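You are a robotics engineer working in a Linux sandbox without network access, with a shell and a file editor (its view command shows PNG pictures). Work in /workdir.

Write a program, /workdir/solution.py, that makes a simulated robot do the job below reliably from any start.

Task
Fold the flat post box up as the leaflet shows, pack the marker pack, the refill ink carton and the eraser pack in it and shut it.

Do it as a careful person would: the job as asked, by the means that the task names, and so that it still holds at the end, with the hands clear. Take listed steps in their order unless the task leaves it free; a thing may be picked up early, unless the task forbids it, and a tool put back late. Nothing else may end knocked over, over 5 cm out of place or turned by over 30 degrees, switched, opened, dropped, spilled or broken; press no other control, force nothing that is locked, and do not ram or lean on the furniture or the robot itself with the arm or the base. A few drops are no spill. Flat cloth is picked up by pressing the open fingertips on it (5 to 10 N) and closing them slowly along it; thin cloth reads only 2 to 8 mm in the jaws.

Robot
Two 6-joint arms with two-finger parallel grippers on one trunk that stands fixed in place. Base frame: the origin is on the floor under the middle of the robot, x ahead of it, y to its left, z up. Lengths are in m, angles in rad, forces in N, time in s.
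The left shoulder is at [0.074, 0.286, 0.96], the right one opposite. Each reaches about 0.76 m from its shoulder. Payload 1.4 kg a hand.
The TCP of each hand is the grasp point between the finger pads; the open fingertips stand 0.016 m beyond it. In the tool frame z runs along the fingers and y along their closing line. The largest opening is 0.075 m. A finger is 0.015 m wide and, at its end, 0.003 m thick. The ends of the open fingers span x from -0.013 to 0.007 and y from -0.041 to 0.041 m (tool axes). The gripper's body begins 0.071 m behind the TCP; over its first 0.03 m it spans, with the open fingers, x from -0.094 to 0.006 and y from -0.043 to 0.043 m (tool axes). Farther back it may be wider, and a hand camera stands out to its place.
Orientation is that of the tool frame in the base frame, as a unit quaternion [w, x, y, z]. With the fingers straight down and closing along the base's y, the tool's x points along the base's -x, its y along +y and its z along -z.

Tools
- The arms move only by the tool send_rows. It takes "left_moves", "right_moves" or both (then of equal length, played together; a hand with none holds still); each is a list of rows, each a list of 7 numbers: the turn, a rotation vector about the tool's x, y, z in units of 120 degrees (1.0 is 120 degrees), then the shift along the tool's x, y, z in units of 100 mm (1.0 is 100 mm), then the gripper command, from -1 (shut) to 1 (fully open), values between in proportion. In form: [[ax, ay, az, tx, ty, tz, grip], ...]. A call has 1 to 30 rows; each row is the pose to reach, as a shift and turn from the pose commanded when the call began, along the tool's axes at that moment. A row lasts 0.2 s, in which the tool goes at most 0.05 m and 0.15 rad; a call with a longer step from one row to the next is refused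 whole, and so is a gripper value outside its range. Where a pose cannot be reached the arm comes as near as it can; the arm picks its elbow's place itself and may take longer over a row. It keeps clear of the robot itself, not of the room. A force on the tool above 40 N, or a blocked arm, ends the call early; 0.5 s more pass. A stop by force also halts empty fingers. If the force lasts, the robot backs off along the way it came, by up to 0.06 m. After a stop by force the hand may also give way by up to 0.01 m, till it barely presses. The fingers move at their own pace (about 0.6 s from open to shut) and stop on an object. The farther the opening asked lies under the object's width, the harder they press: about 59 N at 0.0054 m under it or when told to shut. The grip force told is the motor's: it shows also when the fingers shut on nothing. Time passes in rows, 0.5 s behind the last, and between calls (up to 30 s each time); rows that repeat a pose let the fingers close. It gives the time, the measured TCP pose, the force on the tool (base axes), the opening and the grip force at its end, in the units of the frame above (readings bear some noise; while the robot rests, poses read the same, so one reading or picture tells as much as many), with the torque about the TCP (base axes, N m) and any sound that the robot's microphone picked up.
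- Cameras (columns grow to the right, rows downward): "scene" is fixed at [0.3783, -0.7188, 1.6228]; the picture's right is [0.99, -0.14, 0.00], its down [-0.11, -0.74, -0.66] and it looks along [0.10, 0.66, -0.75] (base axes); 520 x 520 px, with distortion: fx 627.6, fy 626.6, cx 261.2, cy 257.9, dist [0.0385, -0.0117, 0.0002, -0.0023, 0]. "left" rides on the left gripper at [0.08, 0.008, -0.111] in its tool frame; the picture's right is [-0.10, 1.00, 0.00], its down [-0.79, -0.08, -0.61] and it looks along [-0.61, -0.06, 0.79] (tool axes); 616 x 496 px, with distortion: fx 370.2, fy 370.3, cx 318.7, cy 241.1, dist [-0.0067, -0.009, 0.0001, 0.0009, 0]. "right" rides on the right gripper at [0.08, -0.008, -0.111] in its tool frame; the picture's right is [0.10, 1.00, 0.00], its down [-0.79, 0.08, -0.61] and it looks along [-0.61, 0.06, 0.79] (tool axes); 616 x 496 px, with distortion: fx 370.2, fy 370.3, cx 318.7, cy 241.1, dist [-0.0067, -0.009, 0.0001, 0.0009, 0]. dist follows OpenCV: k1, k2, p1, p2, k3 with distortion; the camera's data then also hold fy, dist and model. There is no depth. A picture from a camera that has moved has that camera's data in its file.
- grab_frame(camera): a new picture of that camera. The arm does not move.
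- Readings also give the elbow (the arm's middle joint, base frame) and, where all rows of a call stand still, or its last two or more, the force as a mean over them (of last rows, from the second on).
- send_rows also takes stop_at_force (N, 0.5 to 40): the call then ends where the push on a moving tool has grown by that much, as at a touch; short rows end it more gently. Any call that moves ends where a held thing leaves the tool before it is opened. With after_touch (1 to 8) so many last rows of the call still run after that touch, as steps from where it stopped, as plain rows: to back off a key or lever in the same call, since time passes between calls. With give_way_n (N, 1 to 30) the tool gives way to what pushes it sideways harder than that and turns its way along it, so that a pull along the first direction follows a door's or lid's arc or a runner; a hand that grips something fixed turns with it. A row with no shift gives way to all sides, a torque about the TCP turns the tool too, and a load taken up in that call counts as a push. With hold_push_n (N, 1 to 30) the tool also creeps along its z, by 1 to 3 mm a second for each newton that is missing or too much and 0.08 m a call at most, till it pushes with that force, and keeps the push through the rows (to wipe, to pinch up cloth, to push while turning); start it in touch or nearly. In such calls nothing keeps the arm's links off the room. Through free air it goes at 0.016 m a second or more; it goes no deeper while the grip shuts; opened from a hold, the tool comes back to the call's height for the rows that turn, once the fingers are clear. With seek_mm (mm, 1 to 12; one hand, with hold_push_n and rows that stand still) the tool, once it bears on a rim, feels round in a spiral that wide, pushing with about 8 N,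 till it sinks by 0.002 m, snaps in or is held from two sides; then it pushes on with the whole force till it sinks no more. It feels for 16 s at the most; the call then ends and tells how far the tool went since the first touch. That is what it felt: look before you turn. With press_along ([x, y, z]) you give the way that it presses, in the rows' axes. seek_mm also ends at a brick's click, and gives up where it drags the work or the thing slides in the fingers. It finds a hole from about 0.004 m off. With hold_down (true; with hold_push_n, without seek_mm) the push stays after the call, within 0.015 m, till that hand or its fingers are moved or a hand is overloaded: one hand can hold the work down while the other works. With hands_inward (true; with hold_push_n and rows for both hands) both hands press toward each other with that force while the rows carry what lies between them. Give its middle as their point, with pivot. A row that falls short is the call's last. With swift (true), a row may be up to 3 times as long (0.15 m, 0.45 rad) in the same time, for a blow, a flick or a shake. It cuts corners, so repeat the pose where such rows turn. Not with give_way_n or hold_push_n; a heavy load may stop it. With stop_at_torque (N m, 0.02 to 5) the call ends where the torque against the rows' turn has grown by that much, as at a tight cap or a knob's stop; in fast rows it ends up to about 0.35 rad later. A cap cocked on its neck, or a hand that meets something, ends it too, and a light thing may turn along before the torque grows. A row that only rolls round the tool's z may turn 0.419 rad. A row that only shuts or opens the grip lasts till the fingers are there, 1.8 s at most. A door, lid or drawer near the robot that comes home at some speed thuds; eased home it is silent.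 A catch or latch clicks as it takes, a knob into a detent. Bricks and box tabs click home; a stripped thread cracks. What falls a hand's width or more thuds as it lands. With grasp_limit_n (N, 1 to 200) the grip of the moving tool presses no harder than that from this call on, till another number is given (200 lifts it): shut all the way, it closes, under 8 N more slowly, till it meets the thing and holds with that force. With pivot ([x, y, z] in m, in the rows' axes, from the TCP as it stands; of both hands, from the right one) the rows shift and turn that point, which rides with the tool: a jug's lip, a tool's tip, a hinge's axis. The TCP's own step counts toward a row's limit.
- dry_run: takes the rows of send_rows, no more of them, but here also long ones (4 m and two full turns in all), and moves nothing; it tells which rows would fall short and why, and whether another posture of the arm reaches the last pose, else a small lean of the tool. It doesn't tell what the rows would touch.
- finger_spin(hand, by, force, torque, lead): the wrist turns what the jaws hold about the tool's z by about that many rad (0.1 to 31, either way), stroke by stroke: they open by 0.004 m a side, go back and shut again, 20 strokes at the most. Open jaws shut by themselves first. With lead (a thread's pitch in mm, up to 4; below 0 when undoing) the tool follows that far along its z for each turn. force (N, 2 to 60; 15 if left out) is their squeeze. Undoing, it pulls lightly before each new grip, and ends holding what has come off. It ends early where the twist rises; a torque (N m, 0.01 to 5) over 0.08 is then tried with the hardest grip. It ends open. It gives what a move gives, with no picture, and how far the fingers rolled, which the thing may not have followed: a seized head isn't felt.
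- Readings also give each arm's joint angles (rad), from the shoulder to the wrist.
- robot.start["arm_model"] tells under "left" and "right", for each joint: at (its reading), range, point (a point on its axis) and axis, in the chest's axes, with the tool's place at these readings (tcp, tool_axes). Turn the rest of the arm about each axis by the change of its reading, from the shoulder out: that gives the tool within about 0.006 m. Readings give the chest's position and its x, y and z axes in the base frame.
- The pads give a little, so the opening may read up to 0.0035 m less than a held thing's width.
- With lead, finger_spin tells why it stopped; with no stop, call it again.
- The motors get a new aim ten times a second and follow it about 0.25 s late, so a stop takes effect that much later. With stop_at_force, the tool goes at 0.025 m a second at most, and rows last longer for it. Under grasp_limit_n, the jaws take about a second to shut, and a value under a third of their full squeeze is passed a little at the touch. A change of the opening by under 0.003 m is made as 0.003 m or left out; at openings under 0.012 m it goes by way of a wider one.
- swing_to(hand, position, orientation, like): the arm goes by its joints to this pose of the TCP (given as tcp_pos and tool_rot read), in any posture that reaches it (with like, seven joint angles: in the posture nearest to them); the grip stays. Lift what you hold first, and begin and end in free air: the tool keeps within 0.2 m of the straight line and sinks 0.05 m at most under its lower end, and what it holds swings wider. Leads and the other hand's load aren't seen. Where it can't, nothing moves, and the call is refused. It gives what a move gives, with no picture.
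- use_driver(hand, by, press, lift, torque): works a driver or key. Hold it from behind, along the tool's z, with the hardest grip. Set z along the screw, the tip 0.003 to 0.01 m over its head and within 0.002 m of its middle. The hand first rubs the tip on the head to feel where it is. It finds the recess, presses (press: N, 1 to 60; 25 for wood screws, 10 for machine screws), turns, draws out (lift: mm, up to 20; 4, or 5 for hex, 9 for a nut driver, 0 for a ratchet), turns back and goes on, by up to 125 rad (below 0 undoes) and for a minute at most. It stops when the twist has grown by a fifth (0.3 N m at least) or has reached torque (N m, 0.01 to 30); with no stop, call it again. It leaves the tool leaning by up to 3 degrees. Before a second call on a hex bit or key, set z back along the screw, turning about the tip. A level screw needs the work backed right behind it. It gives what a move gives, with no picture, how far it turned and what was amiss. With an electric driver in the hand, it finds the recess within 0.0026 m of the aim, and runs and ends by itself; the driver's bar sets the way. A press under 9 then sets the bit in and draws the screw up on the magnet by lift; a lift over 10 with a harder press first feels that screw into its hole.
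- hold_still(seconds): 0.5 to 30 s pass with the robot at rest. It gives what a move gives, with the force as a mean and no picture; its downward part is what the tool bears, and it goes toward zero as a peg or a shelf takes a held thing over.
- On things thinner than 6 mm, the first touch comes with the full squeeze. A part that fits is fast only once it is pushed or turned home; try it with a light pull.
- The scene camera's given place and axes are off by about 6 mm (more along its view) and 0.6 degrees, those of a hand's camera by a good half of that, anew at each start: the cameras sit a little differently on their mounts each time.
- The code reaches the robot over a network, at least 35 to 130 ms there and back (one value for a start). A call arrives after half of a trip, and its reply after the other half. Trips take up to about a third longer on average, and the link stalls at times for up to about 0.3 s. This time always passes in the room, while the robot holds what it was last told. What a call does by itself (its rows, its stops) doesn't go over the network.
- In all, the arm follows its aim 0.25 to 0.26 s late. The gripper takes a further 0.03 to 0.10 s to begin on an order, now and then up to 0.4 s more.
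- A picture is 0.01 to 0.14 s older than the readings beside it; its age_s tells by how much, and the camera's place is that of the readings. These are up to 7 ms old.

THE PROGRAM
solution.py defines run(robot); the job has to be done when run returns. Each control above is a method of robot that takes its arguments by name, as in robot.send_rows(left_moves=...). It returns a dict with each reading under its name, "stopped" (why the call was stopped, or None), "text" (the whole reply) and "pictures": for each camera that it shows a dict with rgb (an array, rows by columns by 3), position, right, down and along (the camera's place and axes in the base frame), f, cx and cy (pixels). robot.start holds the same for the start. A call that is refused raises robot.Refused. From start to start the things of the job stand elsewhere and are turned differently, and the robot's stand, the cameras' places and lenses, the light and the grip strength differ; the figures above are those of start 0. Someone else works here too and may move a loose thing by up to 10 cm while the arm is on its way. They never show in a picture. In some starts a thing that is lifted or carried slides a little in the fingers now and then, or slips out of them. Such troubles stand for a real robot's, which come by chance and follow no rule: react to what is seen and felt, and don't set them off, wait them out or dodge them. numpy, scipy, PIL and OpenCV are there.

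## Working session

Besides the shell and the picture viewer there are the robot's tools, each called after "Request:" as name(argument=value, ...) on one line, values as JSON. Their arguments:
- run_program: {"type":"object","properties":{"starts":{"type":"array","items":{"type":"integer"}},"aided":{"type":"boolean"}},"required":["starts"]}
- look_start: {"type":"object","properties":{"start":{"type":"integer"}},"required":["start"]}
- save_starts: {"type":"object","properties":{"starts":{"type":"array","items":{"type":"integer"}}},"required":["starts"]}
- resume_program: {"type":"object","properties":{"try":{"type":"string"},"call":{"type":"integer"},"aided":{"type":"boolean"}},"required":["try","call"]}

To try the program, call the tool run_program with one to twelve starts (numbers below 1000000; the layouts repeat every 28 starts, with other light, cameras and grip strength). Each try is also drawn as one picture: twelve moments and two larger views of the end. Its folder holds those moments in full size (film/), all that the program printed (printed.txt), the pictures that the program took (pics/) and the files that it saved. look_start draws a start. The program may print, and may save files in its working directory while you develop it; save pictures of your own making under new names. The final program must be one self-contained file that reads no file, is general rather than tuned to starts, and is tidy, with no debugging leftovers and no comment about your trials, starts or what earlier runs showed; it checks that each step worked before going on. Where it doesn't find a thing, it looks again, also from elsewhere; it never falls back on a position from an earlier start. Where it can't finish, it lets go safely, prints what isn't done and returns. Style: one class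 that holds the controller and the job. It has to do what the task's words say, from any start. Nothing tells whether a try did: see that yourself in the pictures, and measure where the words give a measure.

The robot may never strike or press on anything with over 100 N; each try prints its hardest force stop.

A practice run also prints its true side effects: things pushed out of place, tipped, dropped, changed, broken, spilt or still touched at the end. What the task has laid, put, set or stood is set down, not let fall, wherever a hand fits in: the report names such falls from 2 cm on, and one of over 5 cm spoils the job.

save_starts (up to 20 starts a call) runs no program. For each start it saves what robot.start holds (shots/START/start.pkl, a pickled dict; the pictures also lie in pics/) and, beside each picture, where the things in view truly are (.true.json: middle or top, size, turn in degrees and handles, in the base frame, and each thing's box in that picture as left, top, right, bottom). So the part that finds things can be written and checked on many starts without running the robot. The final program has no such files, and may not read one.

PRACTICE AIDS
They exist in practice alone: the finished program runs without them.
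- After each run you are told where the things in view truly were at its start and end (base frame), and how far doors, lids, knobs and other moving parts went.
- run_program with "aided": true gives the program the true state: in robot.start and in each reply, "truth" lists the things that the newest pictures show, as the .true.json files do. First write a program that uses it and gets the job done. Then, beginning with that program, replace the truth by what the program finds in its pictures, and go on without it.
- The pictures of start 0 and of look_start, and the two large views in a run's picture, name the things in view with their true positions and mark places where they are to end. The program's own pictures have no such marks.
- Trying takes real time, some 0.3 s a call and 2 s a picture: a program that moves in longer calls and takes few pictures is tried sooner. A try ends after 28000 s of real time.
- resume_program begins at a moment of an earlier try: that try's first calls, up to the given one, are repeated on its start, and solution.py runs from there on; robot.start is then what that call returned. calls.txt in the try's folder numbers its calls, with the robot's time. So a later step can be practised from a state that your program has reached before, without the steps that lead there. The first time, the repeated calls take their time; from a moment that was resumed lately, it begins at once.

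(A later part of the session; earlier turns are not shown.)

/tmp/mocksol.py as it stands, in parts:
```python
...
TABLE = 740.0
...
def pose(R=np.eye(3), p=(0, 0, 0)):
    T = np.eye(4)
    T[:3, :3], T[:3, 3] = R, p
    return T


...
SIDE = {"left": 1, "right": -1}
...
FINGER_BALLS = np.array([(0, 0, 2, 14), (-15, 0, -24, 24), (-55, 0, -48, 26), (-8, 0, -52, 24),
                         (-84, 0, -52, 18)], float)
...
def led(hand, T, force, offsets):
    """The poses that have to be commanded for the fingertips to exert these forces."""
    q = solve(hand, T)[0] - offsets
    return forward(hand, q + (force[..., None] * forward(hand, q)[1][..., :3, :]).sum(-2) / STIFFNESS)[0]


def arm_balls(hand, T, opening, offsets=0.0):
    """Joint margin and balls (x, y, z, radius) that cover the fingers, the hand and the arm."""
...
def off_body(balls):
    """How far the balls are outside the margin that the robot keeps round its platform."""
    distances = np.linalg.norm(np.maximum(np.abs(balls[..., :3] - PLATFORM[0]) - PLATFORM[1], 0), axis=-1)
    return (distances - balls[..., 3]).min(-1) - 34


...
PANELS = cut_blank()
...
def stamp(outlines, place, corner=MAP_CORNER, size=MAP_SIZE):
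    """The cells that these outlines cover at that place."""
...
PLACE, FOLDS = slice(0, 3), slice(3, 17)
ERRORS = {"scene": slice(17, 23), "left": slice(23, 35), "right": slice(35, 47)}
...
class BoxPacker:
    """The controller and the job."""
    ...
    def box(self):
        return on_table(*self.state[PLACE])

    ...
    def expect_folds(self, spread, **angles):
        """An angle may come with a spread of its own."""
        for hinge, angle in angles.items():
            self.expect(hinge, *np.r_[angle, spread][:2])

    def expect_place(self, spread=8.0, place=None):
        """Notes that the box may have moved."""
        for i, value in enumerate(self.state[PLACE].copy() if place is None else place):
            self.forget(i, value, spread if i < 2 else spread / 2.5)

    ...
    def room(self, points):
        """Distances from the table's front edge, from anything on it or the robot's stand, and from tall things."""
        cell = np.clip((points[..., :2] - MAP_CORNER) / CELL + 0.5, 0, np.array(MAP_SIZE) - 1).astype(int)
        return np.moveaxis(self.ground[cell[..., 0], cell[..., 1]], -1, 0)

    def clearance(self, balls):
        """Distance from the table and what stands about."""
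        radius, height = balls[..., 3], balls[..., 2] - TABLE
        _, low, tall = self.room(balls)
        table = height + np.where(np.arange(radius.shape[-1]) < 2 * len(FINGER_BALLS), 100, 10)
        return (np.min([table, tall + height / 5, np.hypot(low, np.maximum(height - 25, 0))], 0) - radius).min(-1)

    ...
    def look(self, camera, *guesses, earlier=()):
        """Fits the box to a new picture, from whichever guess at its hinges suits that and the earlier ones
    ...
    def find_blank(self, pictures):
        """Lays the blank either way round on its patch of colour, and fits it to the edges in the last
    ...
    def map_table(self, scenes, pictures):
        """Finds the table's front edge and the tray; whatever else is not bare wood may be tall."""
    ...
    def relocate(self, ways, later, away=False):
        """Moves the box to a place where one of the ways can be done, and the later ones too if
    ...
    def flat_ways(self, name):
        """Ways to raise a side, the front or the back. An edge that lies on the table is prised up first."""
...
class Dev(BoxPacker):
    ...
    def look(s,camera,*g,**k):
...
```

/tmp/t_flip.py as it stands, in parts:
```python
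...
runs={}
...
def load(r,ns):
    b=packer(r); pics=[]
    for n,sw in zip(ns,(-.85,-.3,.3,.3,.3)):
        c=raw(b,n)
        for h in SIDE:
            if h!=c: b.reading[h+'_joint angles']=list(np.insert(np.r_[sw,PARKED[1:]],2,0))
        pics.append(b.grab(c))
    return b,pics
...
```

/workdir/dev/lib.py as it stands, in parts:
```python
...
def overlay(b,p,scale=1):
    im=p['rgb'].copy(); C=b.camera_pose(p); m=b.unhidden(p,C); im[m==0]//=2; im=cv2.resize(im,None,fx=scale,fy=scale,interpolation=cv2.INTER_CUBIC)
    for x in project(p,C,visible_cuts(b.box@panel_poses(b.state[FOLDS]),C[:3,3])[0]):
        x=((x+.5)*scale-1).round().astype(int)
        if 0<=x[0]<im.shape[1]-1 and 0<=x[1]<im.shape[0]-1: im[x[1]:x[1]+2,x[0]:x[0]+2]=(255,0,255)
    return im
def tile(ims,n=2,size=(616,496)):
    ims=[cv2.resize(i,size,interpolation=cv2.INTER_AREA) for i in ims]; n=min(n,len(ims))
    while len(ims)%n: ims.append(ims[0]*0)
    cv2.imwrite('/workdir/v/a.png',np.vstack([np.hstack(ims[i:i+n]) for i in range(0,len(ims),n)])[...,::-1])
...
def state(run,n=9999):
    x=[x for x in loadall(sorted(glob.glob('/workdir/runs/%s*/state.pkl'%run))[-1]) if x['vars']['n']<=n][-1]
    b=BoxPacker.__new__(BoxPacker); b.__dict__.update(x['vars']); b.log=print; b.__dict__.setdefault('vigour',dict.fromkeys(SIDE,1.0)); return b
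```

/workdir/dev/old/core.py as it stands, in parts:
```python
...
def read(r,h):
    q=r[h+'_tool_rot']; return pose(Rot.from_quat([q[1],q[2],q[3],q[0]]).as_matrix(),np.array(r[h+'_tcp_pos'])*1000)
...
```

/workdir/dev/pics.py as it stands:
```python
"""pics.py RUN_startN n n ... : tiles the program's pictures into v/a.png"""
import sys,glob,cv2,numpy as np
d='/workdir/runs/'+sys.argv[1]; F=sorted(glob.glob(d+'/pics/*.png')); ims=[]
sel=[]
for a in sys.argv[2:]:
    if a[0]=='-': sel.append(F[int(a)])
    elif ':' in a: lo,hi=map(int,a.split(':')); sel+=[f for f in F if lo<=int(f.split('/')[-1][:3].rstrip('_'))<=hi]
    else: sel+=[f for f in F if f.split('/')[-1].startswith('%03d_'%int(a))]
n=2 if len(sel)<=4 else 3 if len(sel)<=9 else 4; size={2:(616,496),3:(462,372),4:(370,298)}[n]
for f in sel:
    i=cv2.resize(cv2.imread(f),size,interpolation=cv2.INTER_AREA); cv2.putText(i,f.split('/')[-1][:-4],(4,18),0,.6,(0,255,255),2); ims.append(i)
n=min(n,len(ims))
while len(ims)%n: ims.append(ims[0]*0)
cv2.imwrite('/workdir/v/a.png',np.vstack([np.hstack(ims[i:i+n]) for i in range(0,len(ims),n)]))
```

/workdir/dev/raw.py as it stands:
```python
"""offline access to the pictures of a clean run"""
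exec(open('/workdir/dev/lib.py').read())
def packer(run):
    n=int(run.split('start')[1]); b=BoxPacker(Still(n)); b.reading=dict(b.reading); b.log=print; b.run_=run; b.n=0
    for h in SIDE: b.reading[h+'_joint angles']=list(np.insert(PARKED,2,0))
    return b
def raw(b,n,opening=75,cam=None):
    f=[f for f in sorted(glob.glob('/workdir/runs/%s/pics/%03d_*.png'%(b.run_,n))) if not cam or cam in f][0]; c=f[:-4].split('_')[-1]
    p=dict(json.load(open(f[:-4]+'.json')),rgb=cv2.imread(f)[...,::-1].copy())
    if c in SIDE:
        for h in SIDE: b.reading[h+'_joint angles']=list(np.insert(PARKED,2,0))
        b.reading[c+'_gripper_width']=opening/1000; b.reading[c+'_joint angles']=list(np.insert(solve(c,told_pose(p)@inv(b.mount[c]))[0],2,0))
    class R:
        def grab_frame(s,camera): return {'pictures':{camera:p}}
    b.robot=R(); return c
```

```bash
cd /workdir; ls runs/113_start77/pics/*.png | xargs -n1 basename | tr '\n' ' '; python dev/pics.py 113_start77 175:260; cp v/a.png v/b.png; ls runs/113_start76/pics/*.png | xargs -n1 basename | tr '\n' ' '
```

```text
000_left.png 000_right.png 000_scene.png 004_scene.png 007_scene.png 010_scene.png 011_left.png 012_right.png 016_left.png 022_left.png 027_right.png 032_left.png 061_left.png 068_left.png 074_left.png 078_left.png 083_left.png 088_right.png 094_left.png 122_left.png 128_right.png 133_left.png 141_left.png 144_left.png 152_left.png 158_left.png 164_left.png 168_right.png 173_left.png 181_left.png 183_left.png 191_left.png 197_left.png 202_left.png 204_left.png 209_right.png 216_right.png 222_left.png 226_left.png 229_left.png 233_right.png 241_right.png 000_left.png 000_right.png 000_scene.png 004_scene.png 007_scene.png 010_scene.png 011_left.png 012_right.png 016_left.png 023_left.png 028_right.png 035_left.png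 067_left.png 074_left.png 080_left.png 085_right.png 091_left.png 119_left.png 125_left.png 131_left.png 135_right.png 139_left.png 148_left.png 150_left.png 158_left.png 164_left.png 169_right.png 177_right.png 181_left.png 187_left.png 190_right.png 195_left.png 203_left.png 208_left.png 213_left.png 215_left.png 220_left.png 224_right.png 229_left.png 236_left.png 238_left.png 254_left.png 260_left.png 264_left.png 267_left.png 272_left.png 274_left.png 280_right.png 303_left.png 314_right.png 318_left.png 323_left.png 326_right.png 330_left.png 339_left.png 341_left.png 348_left.png 354_left.png 358_left.png 362_right.png 366_left.png 380_left.png 386_left.png 391_left.png 394_left.png 399_left.png 402_right.png 406_left.png 419_left.png 423_scene.png 425_left.png 428_right.png 430_right.png 433_right.png 440_right.png 442_right.png 447_right.png 449_right.png 452_right.png 454_right.png 463_left.png 466_right.png 469_right.png 472_right.png 474_right.png 476_right.png 485_left.png 487_left.png 491_left.png 495_right.png 498_right.png 500_right.png 502_right.png 504_right.png 510_right.png 516_scene.png 518_left.png 520_left.png 522_left.png 525_left.png 527_left.png 529_left.png 535_left.png 536_scene.png 538_left.png 545_scene.png 547_left.png 549_left.png 551_left.png 554_left.png 556_left.png 562_left.png 563_scene.png 565_left.png 571_scene.png 573_left.png 575_left.png 577_left.png 581_left.png 583_left.png 586_left.png 588_left.png 597_left.png 599_left.png 602_left.png 608_left.png 615_scene.png 617_left.png 620_right.png 624_left.png 627_left.png 637_right.png 641_left.png 644_left.png 647_left.png 656_right.png 658_right.png 661_right.png 667_right.png 669_right.png 674_scene.png 676_left.png 679_right.png 682_left.png 687_left.png 691_right.png 694_right.png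 700_right.png 702_right.png 708_scene.png 710_left.png 713_right.png 717_left.png 731_right.png 754_scene.png 756_left.png 759_right.png 763_left.png 770_left.png 777_left.png 781_left.png 784_right.png 788_left.png 801_left.png 803_left.png 814_left.png 818_right.png 823_left.png 839_right.png 865_scene.png 867_left.png 870_right.png 877_scene.png 879_left.png 882_right.png 889_scene.png 891_left.png 894_right.png 901_scene.png 903_left.png 906_right.png 913_scene.png 915_left.png 918_right.png 925_scene.png 927_left.png 
```

View /workdir/v/b.png

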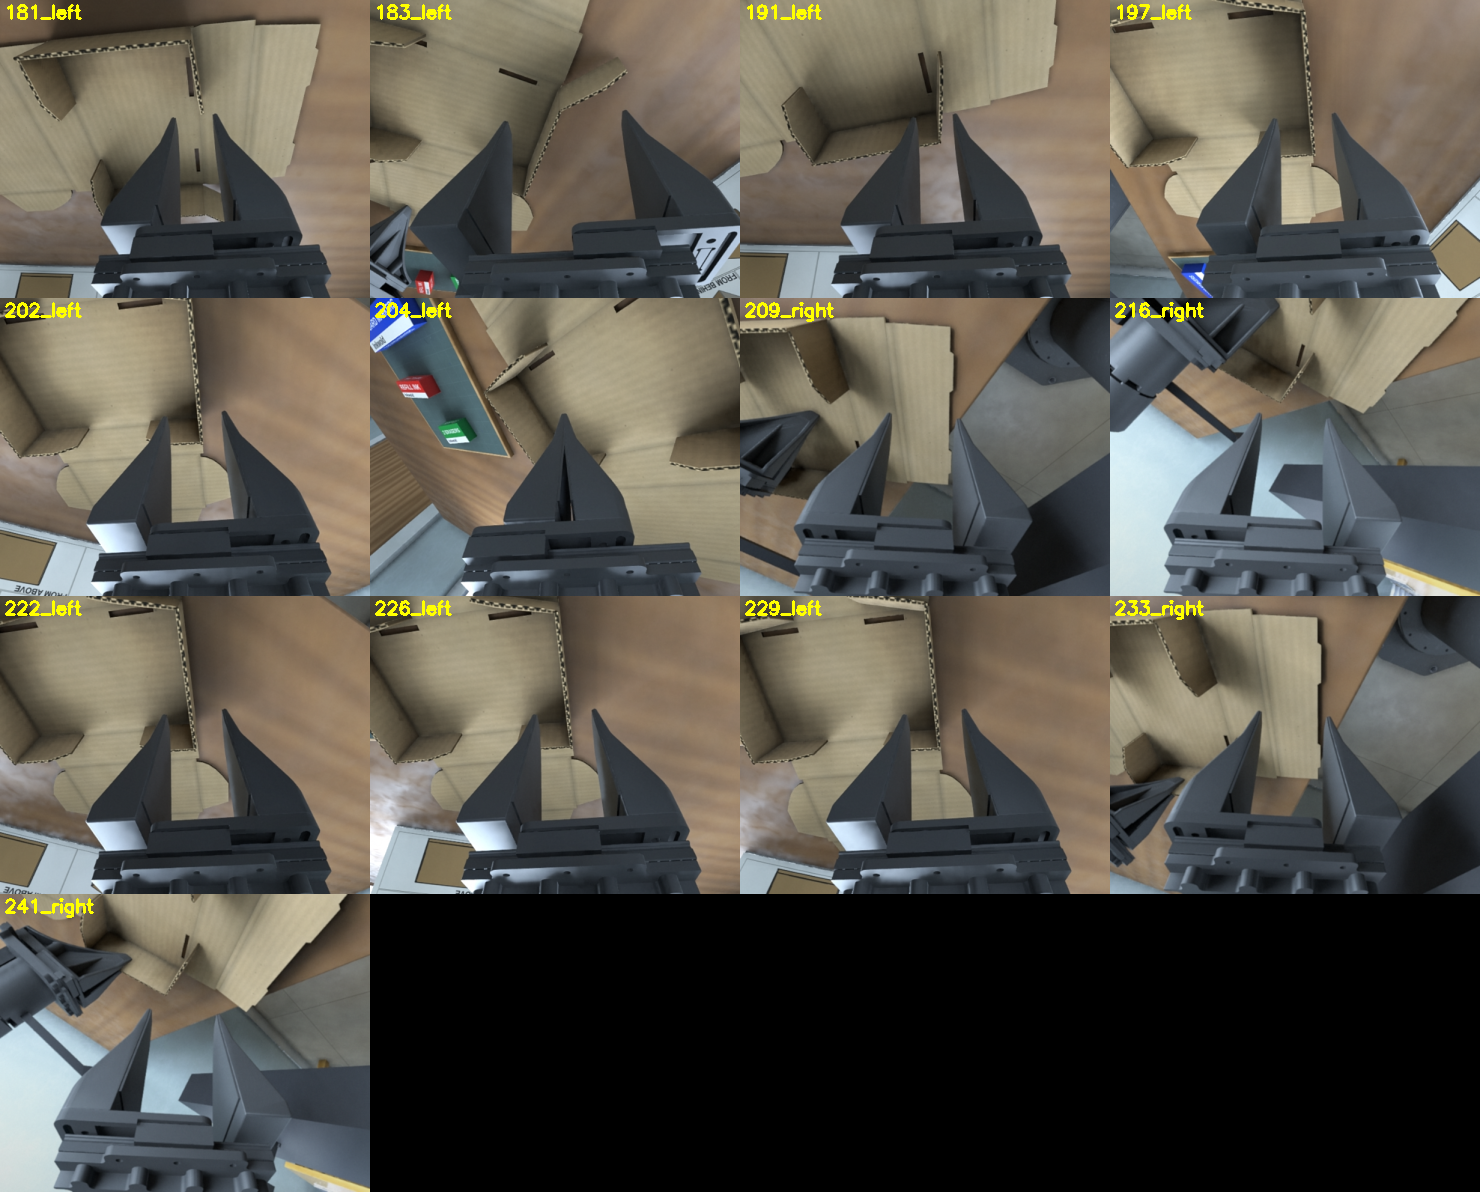

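View /workdir/runs/113_start77/film.png

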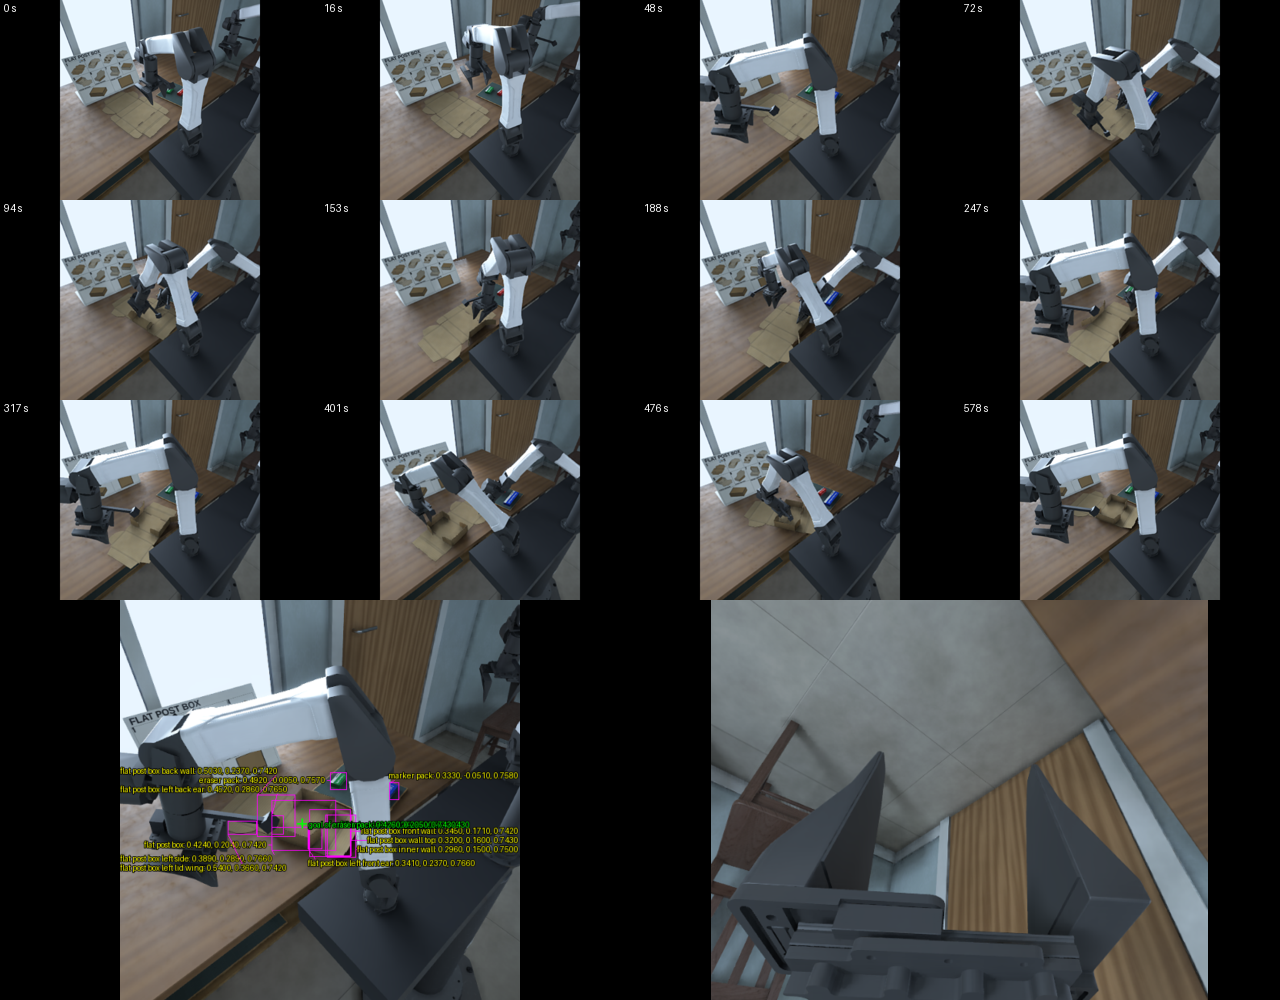

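```bash
cd /workdir; cat > /tmp/r77.py <<'E'
exec(open('/tmp/t_flip.py').read().split("if __name__")[0])
b,pics=load(*runs[77]); print(b.find_blank(pics),b.state[PLACE]); b.map_table(pics[:3],pics); print(b.tray)
print({h:b.state[ERRORS[h]].round(1) for h in SIDE})
b.expect_folds(3,**{'left side':90,'right side':89,'left front ear':78,'right front ear':85,'left back ear':91,'right back ear':88})
b.expect_place(12,(424,204,23))
ims=[]
for n,o,g in ((222,36,{}),(229,36,{}),(233,44,dict(front=2,top=5,inner=0)),(241,44,dict(front=10,top=10,inner=5))):
    c=raw(b,n,o); b.expect_place(12); m=b.look(c,g); print(n,round(m,2),b.state[PLACE].round(1),b.state[FOLDS].round(0)); ims.append(overlay(b,b.picture))
print({h:b.state[ERRORS[h]].round(1) for h in SIDE})
g=np.dstack([np.clip(b.ground[...,i]*2,0,255) for i in range(3)]).astype('u1'); g[stamp([p[3] for p in PANELS.values()],b.state[PLACE])>0]//=2
ims.append(g[::-1,::-1].copy()); tile(ims,3,(462,372))
pickle.dump({k:v for k,v in b.__dict__.items() if k not in('robot','log')},open('/tmp/b77.pkl','wb'))
ways=b.flat_ways('front'); print(len(ways),list(ways[0].strokes))
b.carry=lambda *a:None
t=time.time()
try: print(b.relocate(ways,()))
except RuntimeError as e: print(e)
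print(time.time()-t)
E
python /tmp/r77.py
```

```text
True [454.2 273.    7.6]
[416. -36.  12.]
{'left': array([-0.2,  0.2, -0.1,  0.8, -1. ,  0.3,  4.7,  1.1, -0.2,  0.2, -0.1,  1.8]), 'right': array([-0.3, -0.5, -0.1, -0.5, -1.7, -2.4, -1.8, -4.2,  0.2, -0.3, -0. ,  1.8])}
222 0.75 [399.6 244.2  32.2] [ 0.  0.  0. -0.  0. -0. 93. 80. 90. -0. 89. 87. 89. -0.]
229 0.78 [421.6 201.8  20.4] [ 0.  0.  0. -0.  0. -0. 92. 78. 91. -0. 88. 85. 89. -0.]
233 0.64 [423.6 202.8  20.6] [ 3. -1. -1. -0. -0. -0. 92. 78. 91.  0. 89. 85. 89. -0.]
241 0.7 [427.7 205.8  23.7] [ 2.  7.  5. -0. -0. -0. 91. 78. 91. -0. 89. 85. 89. -0.]
{'left': array([-0.6,  0.3, -0.4,  0.9, -1.5, -0.1,  3.2,  1.5, -0.4,  0.2, -0.6,  1.7]), 'right': array([-0.6,  0.4, -0. , -1. , -2.2, -2.7, -1.6, -4.8,  0.5,  0.2, -0.2,  2.2])}
24 ['grip', 'bend', 'release']
carry to [378. 406. -72.] left 0 83 [ 353.  306. -120.]
-3
51.11434197425842
```

View /workdir/v/a.png

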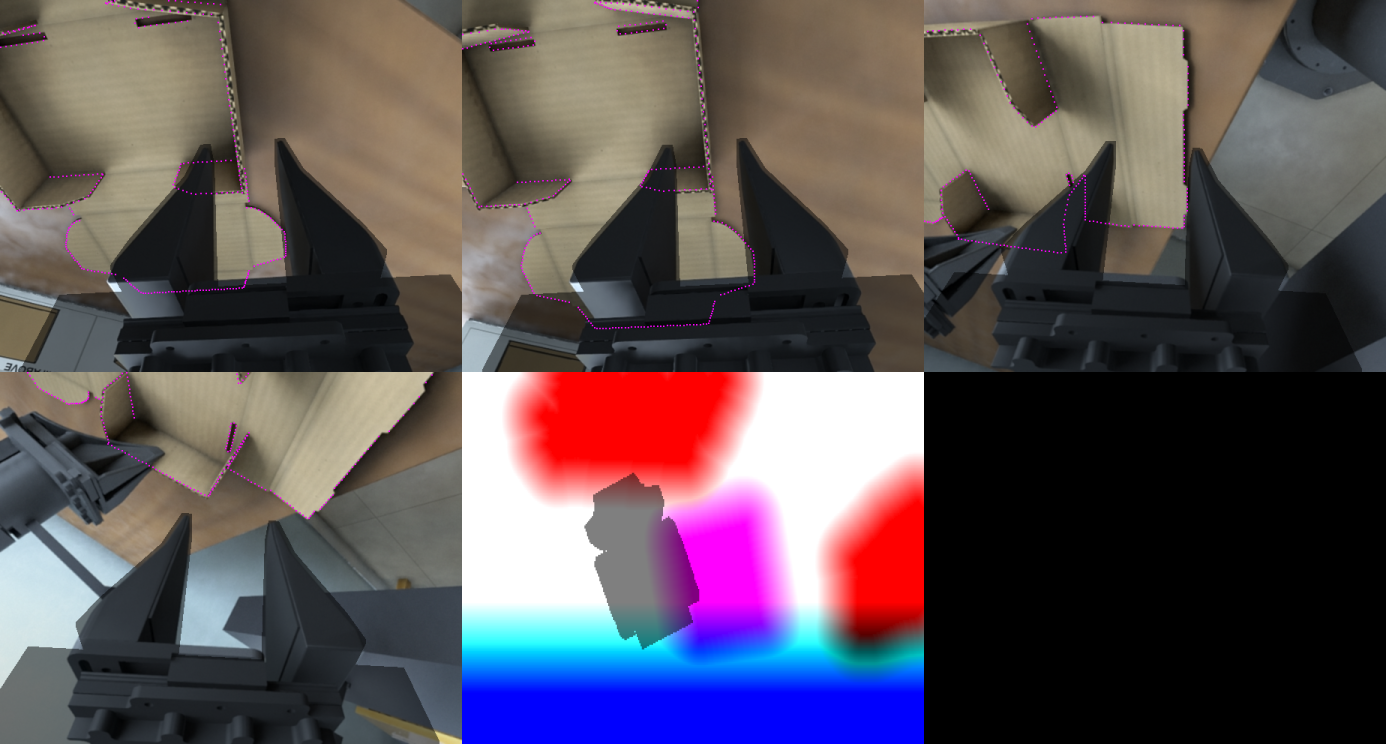

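```bash
cd /workdir; for r in 095_start21 107_start49; do echo $r; grep -n "carry\|way front\|== front\|way inner\|front=" runs/$r/log.txt | sed -n 1,40p | cut -c1-170 | awk '/way front/{f=1} {a[NR]=$0} END{for(i=1;i<=NR;i++) print a[i]}' | head -24; done; cat > /tmp/r77b.py <<'E'
exec(open('/workdir/dev/lib.py').read())
b=BoxPacker.__new__(BoxPacker); b.__dict__.update(pickle.load(open('/tmp/b77.pkl','rb'))); b.log=print
def parts(b,way,box):
    keys,forces,opening=way.keys; hand=way.hand; poses=box@keys; forces=forces@box[:3,:3].T
    errors=b.state[ERRORS[hand]]; poses,offsets=pose(p=(*-errors[6:8],0))@poses,np.radians(errors[:6])
    margin,balls=arm_balls(hand,poses,opening,offsets); lm,lb=arm_balls(hand,led(hand,poses,forces,offsets),opening)
    bb=balls+(*errors[6:8],0,0); tips=bb[...,[0,len(FINGER_BALLS)],:]
    g=np.where(tips[...,2]<TABLE+20,b.room(tips)[0],99).min(-1)
    return {k:v.round().astype(int) for k,v in dict(j=300*np.minimum(margin,lm)-10,body=.45*np.minimum(off_body(balls),off_body(lb)),gr=g,cl=b.clearance(bb)).items()}
if __name__=='__main__':
  for ang in ((2,7,5),(10,10,5)):
    b.expect_folds(1,**dict(zip(('front','top','inner'),ang)))
    ways=b.flat_ways('front'); print(ang)
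    for w in ways:
        P=parts(b,w,b.box)
        if min(v.min() for v in P.values())>-40: print(w.hand,round(w.cost,2),w.keys[0][1][:3,2].round(2),{k:(int(v.min()),int(v.argmin())) for k,v in P.items()},len(P['j']))
E
python /tmp/r77b.py
```

```text
095_start21
8:carry to [362. 261. 102.] left 16 0 
28:carry to [392. 373. 258.] left 16 0 
35:carry to [348. 232. 197.] left 16 0 
36:way front left [ 0.2 -0.  -1. ] [-15  92] [-0.6  0.  -0.8]
37:174 == front
39:179 rock l [-137.6  -28.     6.3] F [-11  -2   6] w44/4N [ 348.  234. -162.] front=2
40:181 prise l [-91.2 -16.9  88. ] F [-9  0 -2] w44/2N [ 347.  232. -160.] inner=8 top=10 front=51 lfe=88
41:183 look l 0.73  [-1.  2.  1.] front=21(21) top=2?(2) inner=-1?(1)
42:carry to [371. 258. 128.] left 16 7 
45:way front right [ 0.5 -0.6 -0.6] [ 15 -92] [-0.6  0.  -0.8]
48:201 == front
49:215 bend r [-55.7  15.   91.1] F [ 0  6 12] w2/57N [372. 256. 128.] inner=2 top=3 front=90 rfe=90 rs=90 lfe=90 ls=87
50:217 look r 0.74  [-1. -0. -0.] front=48(49) top=6?(3) inner=1?(5)
51:carry to [347. 181. 188.] left 16 2 
54:way inner left [ 0.   0.6 -0.8] [8 0] [-0.3 -0.4 -0.9]
58:248 over l [-49.3 -19.9  64.2] F [-1  0 -4] w66/0N [ 351.  184. -173.] inner=6 top=17 front=68 rfe=86 rs=85 lfe=86 ls=85
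60:260 squeeze l [-71.  -22.1  41.2] F [ 4 -3 20] w4/58N [ 351.  185. -173.] inner=-4 top=17 front=78 rs=80
62:267 look s 0.67  [ 0. -3. -0.] front=43?(51) top=31?(16) inner=45?(4) rs=86(80)
63:269 look l 0.57  [-0. -1.  0.] front=49(51) top=8?(16) inner=16?(4) rs=86(80)
64:way inner left [ 0.   0.6 -0.8] [8 0] [-0.3 -0.4 -0.9]
68:289 over l [-49.1 -13.7  66.3] F [-8  0  2] w66/0N [ 353.  187. -173.] inner=16 top=59 front=93 rfe=109 rs=82 lfe=110
69:295 roll l [-49.6 -14.7  38.5] F [-2 -1  6] w32/1N [ 353.  188. -173.] inner=28 top=97 front=89 rfe=90 rs=90 lfe=90 ls=90
75:carry to [450. 192. 104.] left 16 0 
87:carry to [376. 225.  18.] left 16 1 
107_start49
1:carry to [406. 223.   7.] left 16 3 
10:carry to [398. 288.  94.] left 16 33 [373. 238. 106.]
13:carry to [371. 239. 105.] left 16 31 
31:carry to [423. 369. -83.] left 16 0 
39:carry to [ 445.  296. -165.] left 8 25 [ 395.  271. -141.]
40:carry to [ 397.  271. -141.] left 8 9 
41:way front left [ 0.2 -0.  -1. ] [15 92] [-0.6  0.  -0.8]
42:203 == front
44:208 rock l [-133.6  -21.9    7. ] F [-13  -1   5] w45/5N [ 397.  279. -141.] front=3
45:210 prise l [-86.9  -7.1  89.4] F [-8  0 -1] w44/1N [ 397.  278. -140.] inner=8 top=19 front=47 lfe=88
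46:212 look l 0.77  [-3. -2.  0.] front=19(19) top=10?(8) inner=-3?(1)
47:carry to [ 495.  251. -188.] left 16 2 [ 395.  251. -224.]
50:carry to [ 397.  252. -223.] left 16 2 
53:way front right [ 0.5 -0.6 -0.6] [ 15 -92] [-0.6  0.  -0.8]
56:235 == front
57:249 bend r [-59.6  19.6  92.7] F [ 1  0 16] w2/58N [403. 258. 137.] inner=-2 top=6 front=90 rfe=90 rs=91 lfe=90 ls=86
58:251 look r 0.75  [ 2. -6. -1.] front=47(49) top=9?(9) inner=3?(3)
59:carry to [ 405.  552. -224.] left 16 22 [ 430.  202. -356.]
62:carry to [ 430.  203. -356.] left 16 10 
65:way inner right [ 0.   0.6 -0.8] [15 92] [ 0.  0. -1.]
77:carry to [ 406.  202. -272.] left 16 0 
88:carry to [ 364.  190. -345.] left 16 1 
94:carry to [ 471.  192. -202.] left 3 41 
162:carry to [ 443.  216. -216.] left 16 86 [ 443.  141. -264.]
(2, 7, 5)
right 0.3 [ 0.5  0.6 -0.6] {'j': (-14, 5), 'body': (-9, 1), 'gr': (24, 1), 'cl': (9, 2)} 8
left 0.22 [ 0.7 -0.1 -0.7] {'j': (179, 2), 'body': (-16, 1), 'gr': (24, 1), 'cl': (10, 2)} 8
left 0.14 [ 0.6 -0.4 -0.7] {'j': (85, 2), 'body': (-25, 1), 'gr': (20, 1), 'cl': (29, 2)} 8
left 0.3 [ 0.5 -0.6 -0.6] {'j': (8, 1), 'body': (-29, 1), 'gr': (20, 1), 'cl': (44, 2)} 8
right 0.3 [ 0.5  0.6 -0.6] {'j': (-35, 5), 'body': (-14, 1), 'gr': (8, 1), 'cl': (9, 2)} 8
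left 0.22 [ 0.7 -0.1 -0.7] {'j': (127, 2), 'body': (-23, 1), 'gr': (8, 1), 'cl': (29, 2)} 8
left 0.14 [ 0.6 -0.4 -0.7] {'j': (35, 2), 'body': (-32, 1), 'gr': (4, 1), 'cl': (49, 1)} 8
(10, 10, 5)
right 0.3 [ 0.5  0.6 -0.6] {'j': (-14, 5), 'body': (4, 1), 'gr': (99, 0), 'cl': (27, 2)} 8
left 0.22 [ 0.6 -0.1 -0.8] {'j': (183, 2), 'body': (-6, 1), 'gr': (99, 0), 'cl': (28, 2)} 8
left 0.14 [ 0.6 -0.4 -0.7] {'j': (89, 2), 'body': (-14, 1), 'gr': (99, 0), 'cl': (46, 2)} 8
left 0.3 [ 0.5 -0.6 -0.6] {'j': (8, 1), 'body': (-21, 1), 'gr': (99, 0), 'cl': (62, 2)} 8
right 0.3 [ 0.5  0.6 -0.6] {'j': (-35, 5), 'body': (-1, 1), 'gr': (99, 0), 'cl': (27, 2)} 8
left 0.22 [ 0.6 -0.1 -0.8] {'j': (131, 2), 'body': (-13, 1), 'gr': (99, 0), 'cl': (47, 2)} 8
left 0.14 [ 0.6 -0.4 -0.7] {'j': (40, 2), 'body': (-19, 1), 'gr': (99, 0), 'cl': (72, 2)} 8
```

```bash
cd /workdir; python dev/pics.py 113_start76 425:538; cp v/a.png v/b.png; python dev/pics.py 113_start76 545:630; cp v/a.png v/c.png
```

```text
(no output)
```

View /workdir/v/b.png

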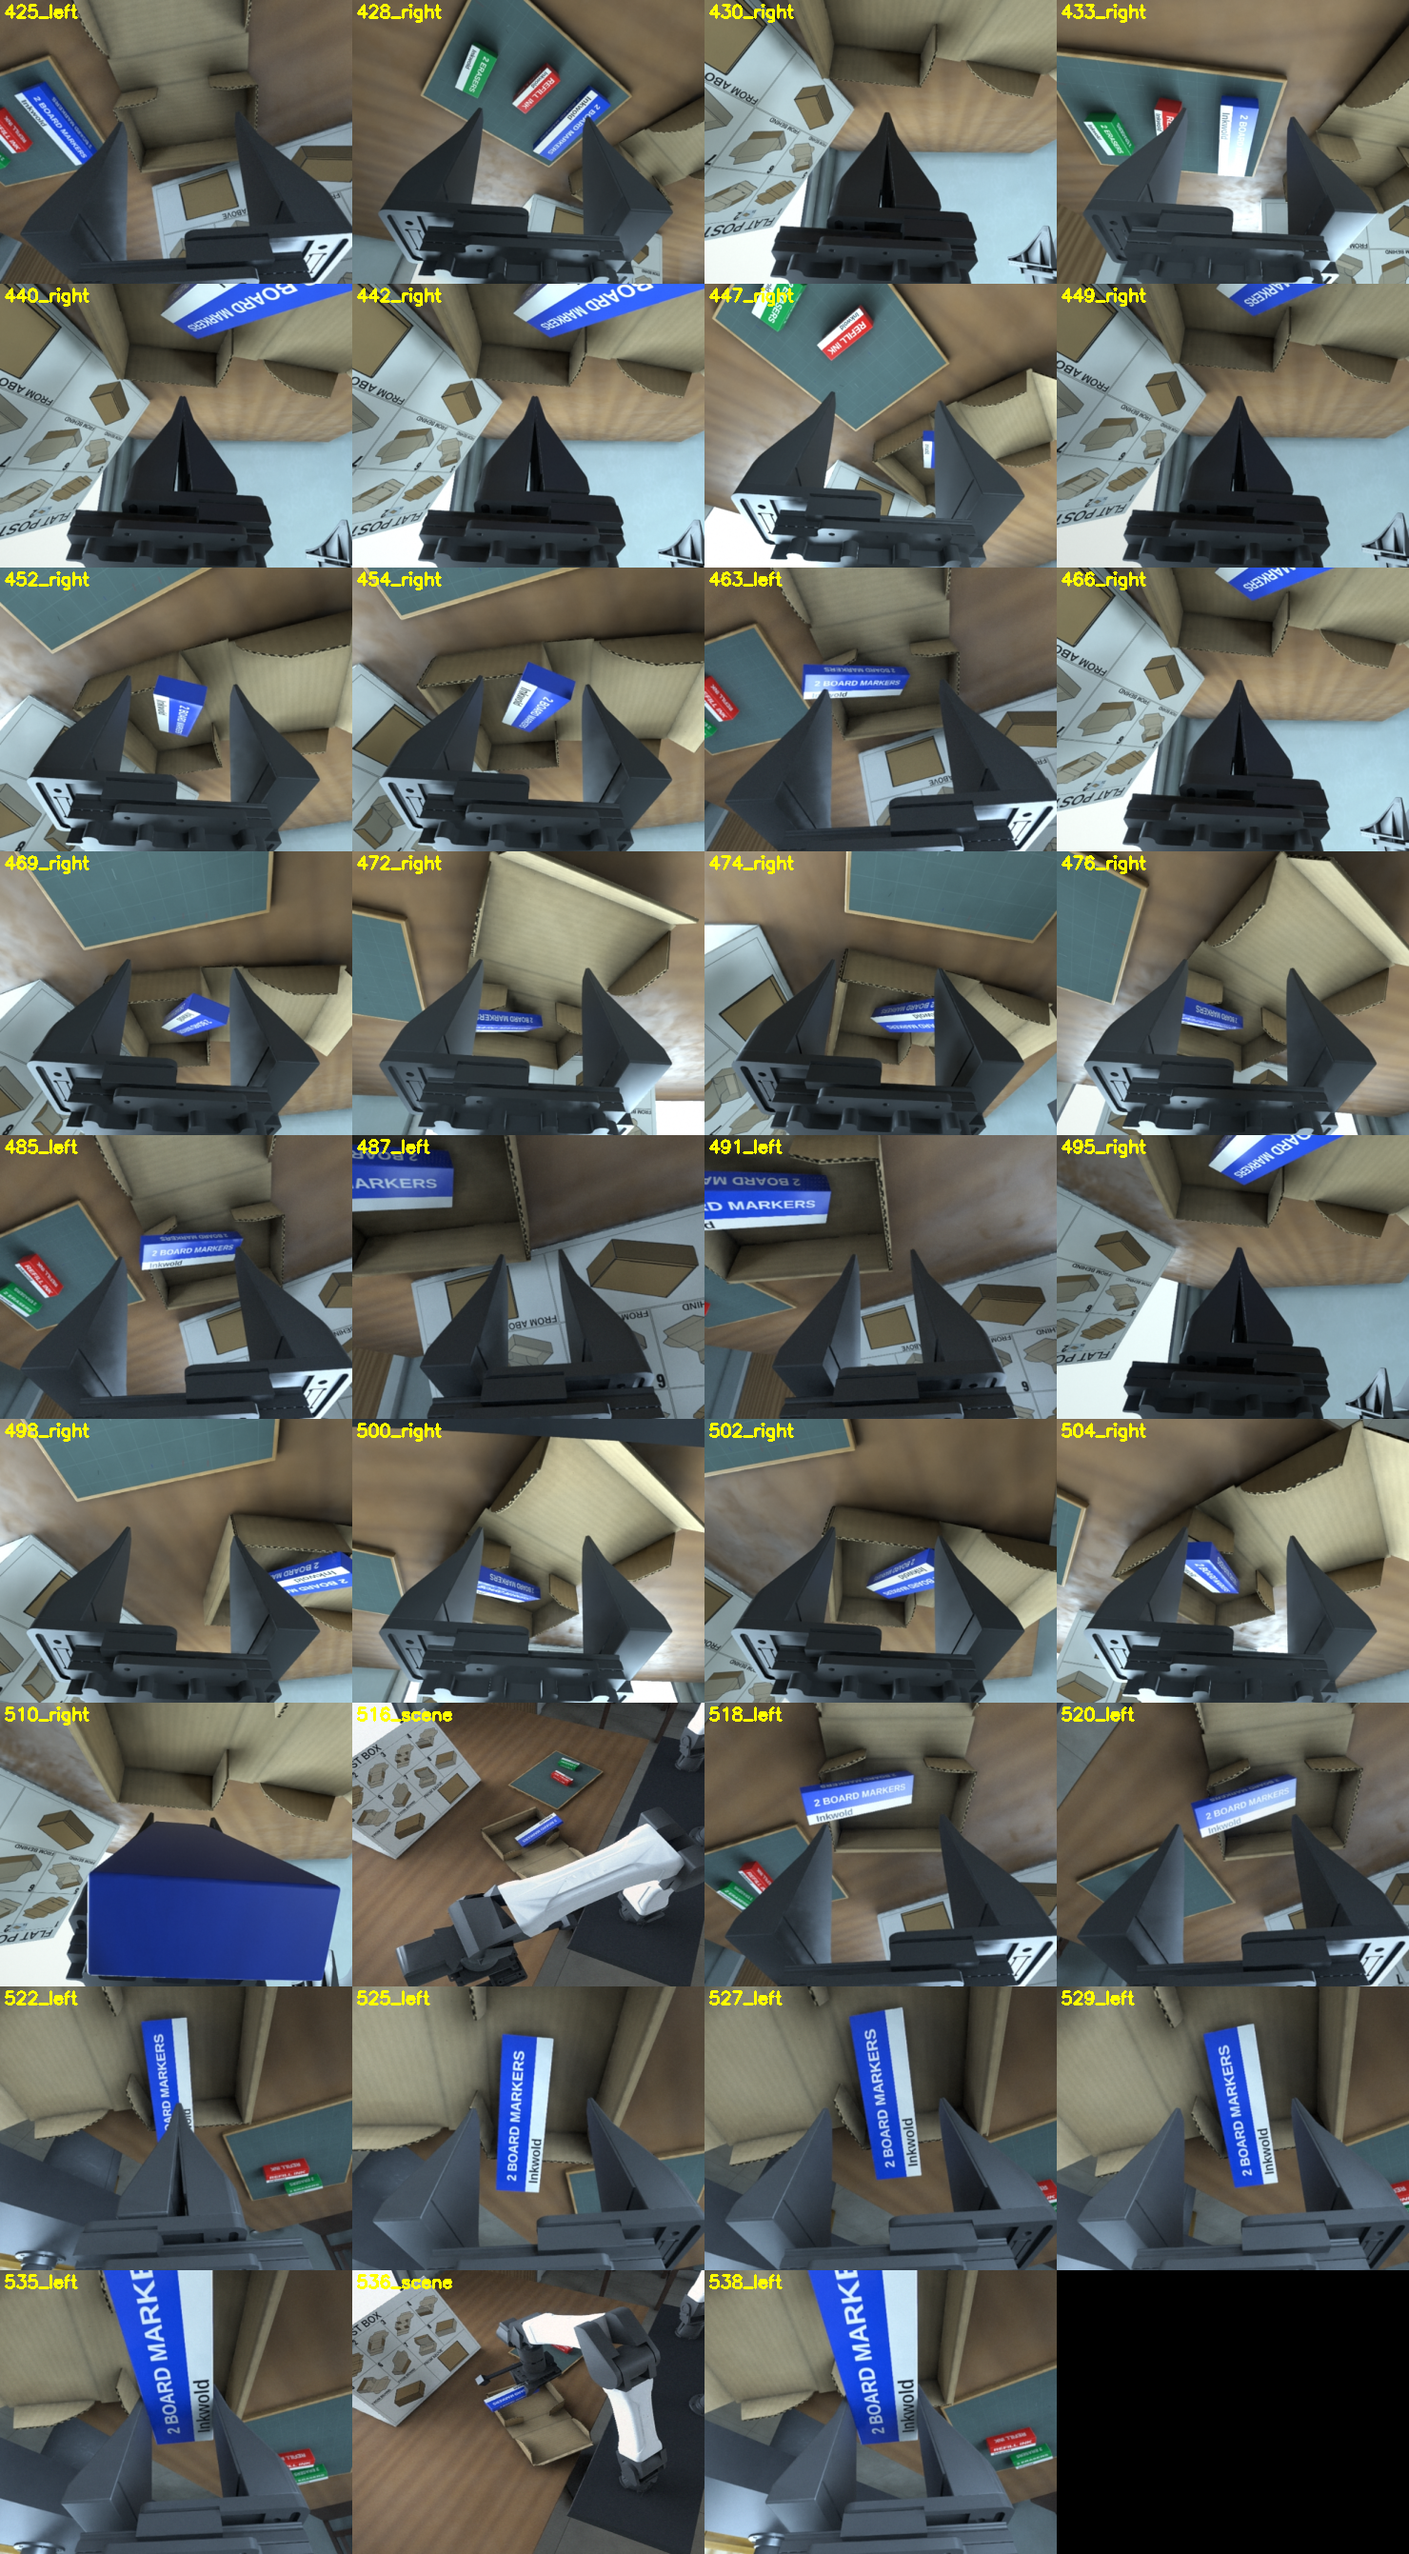

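View /workdir/v/c.png

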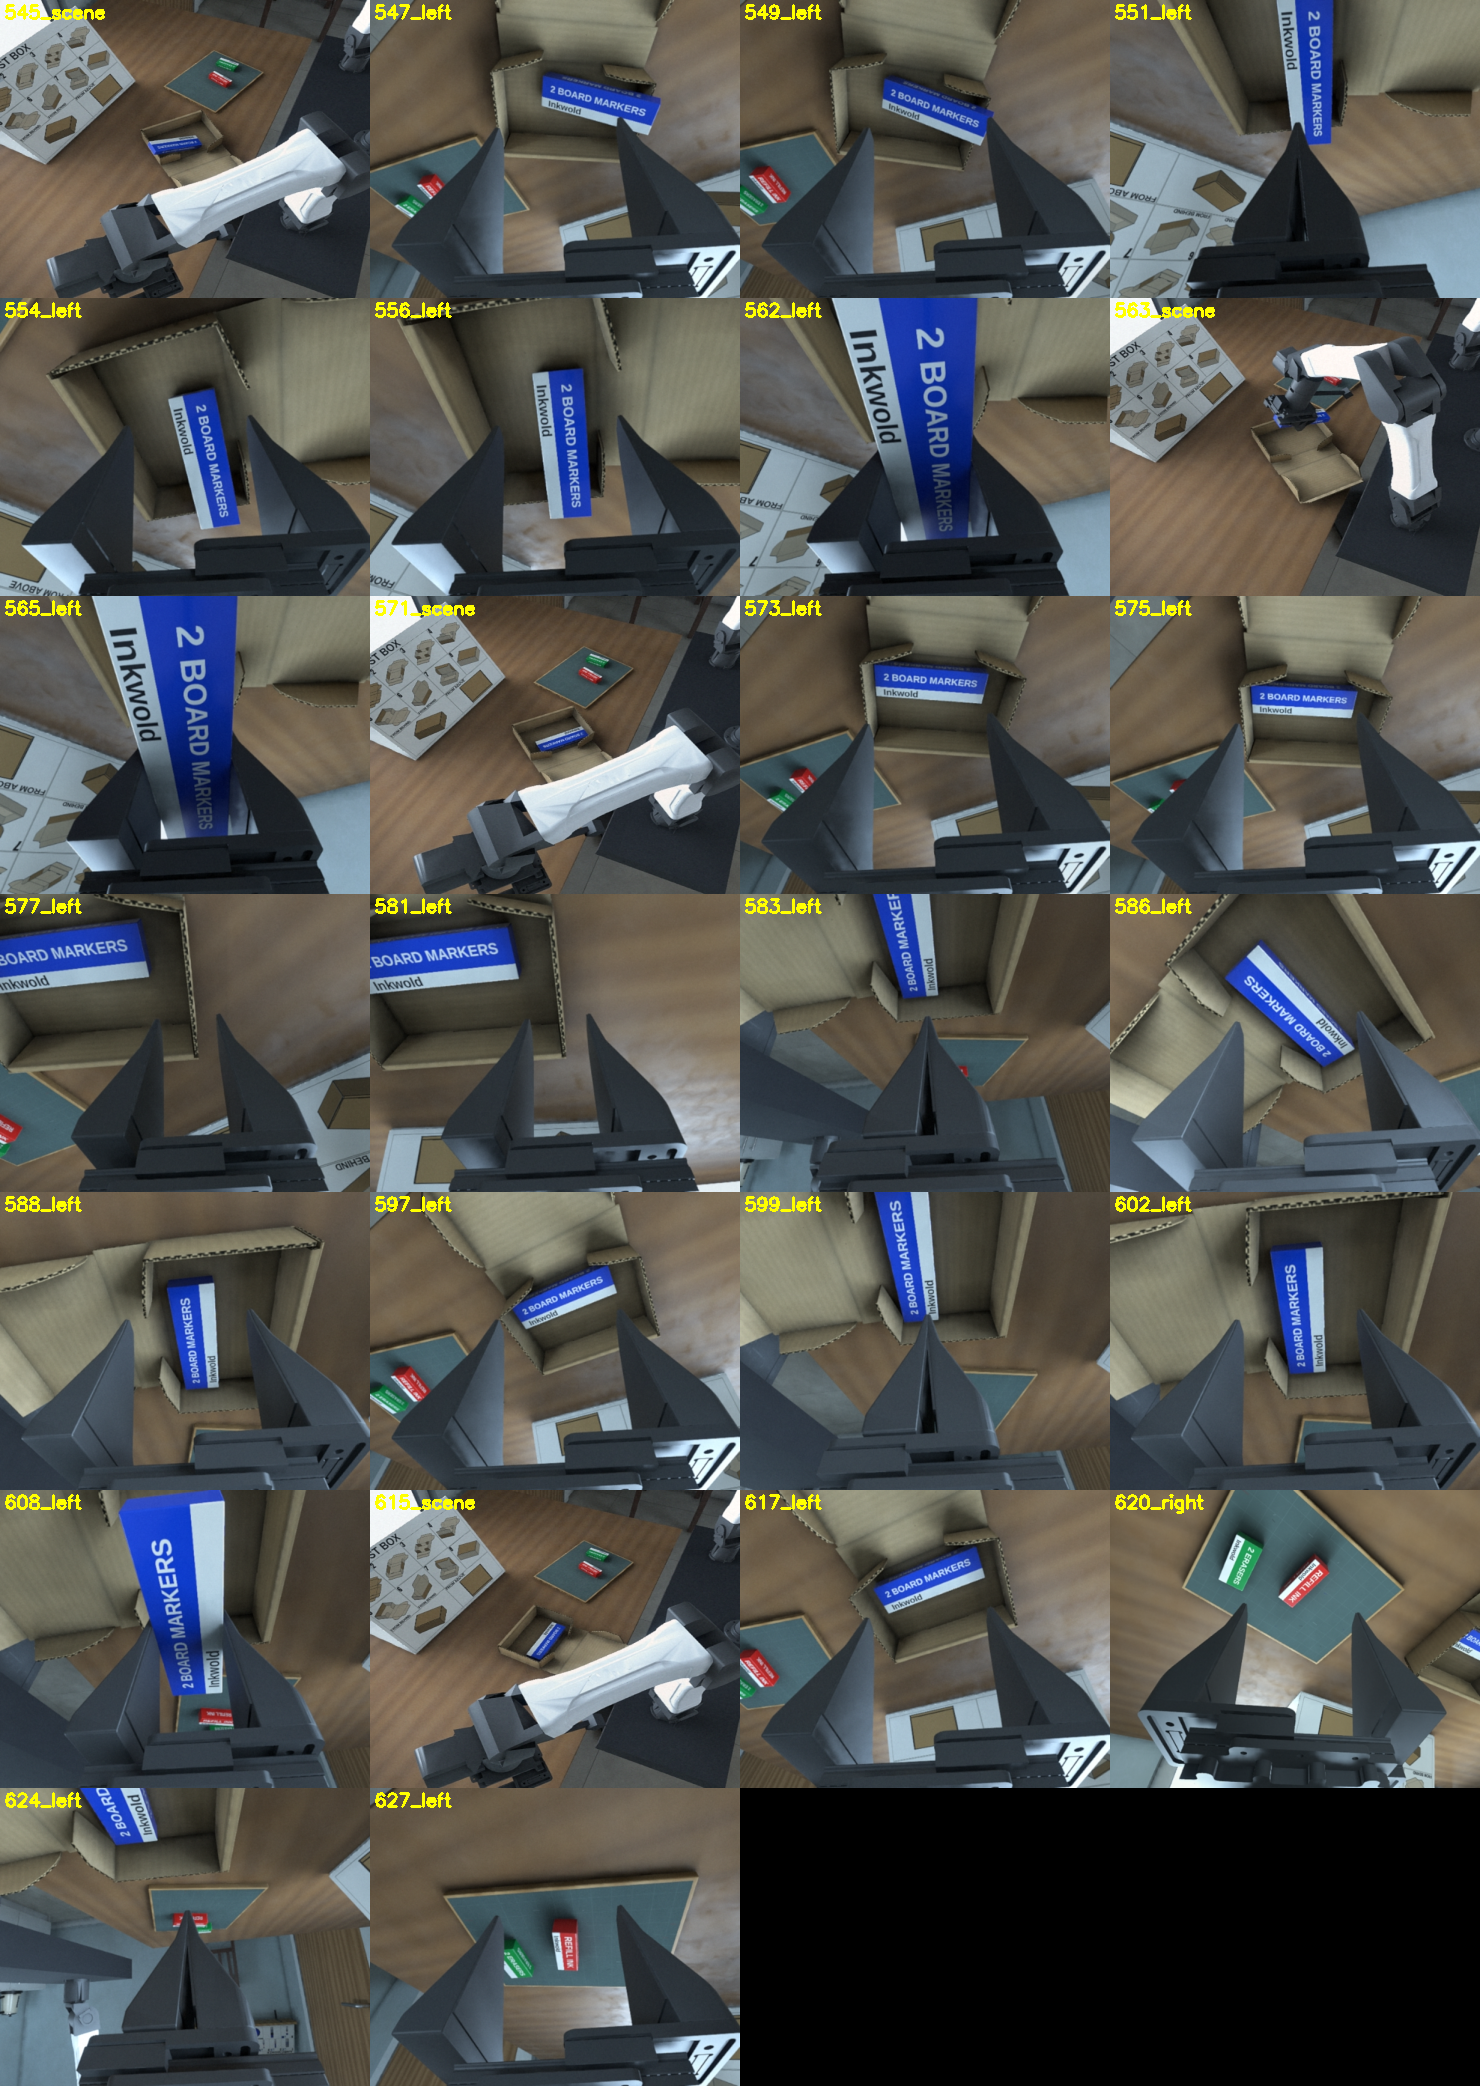

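```bash
cd /workdir; python dev/pics.py 113_start76 637 641 647 656 661 669 674 676 679 687 694 702 708 710 713 717 731 754 756 759 777 803 814 867
```

```text
(no output)
```

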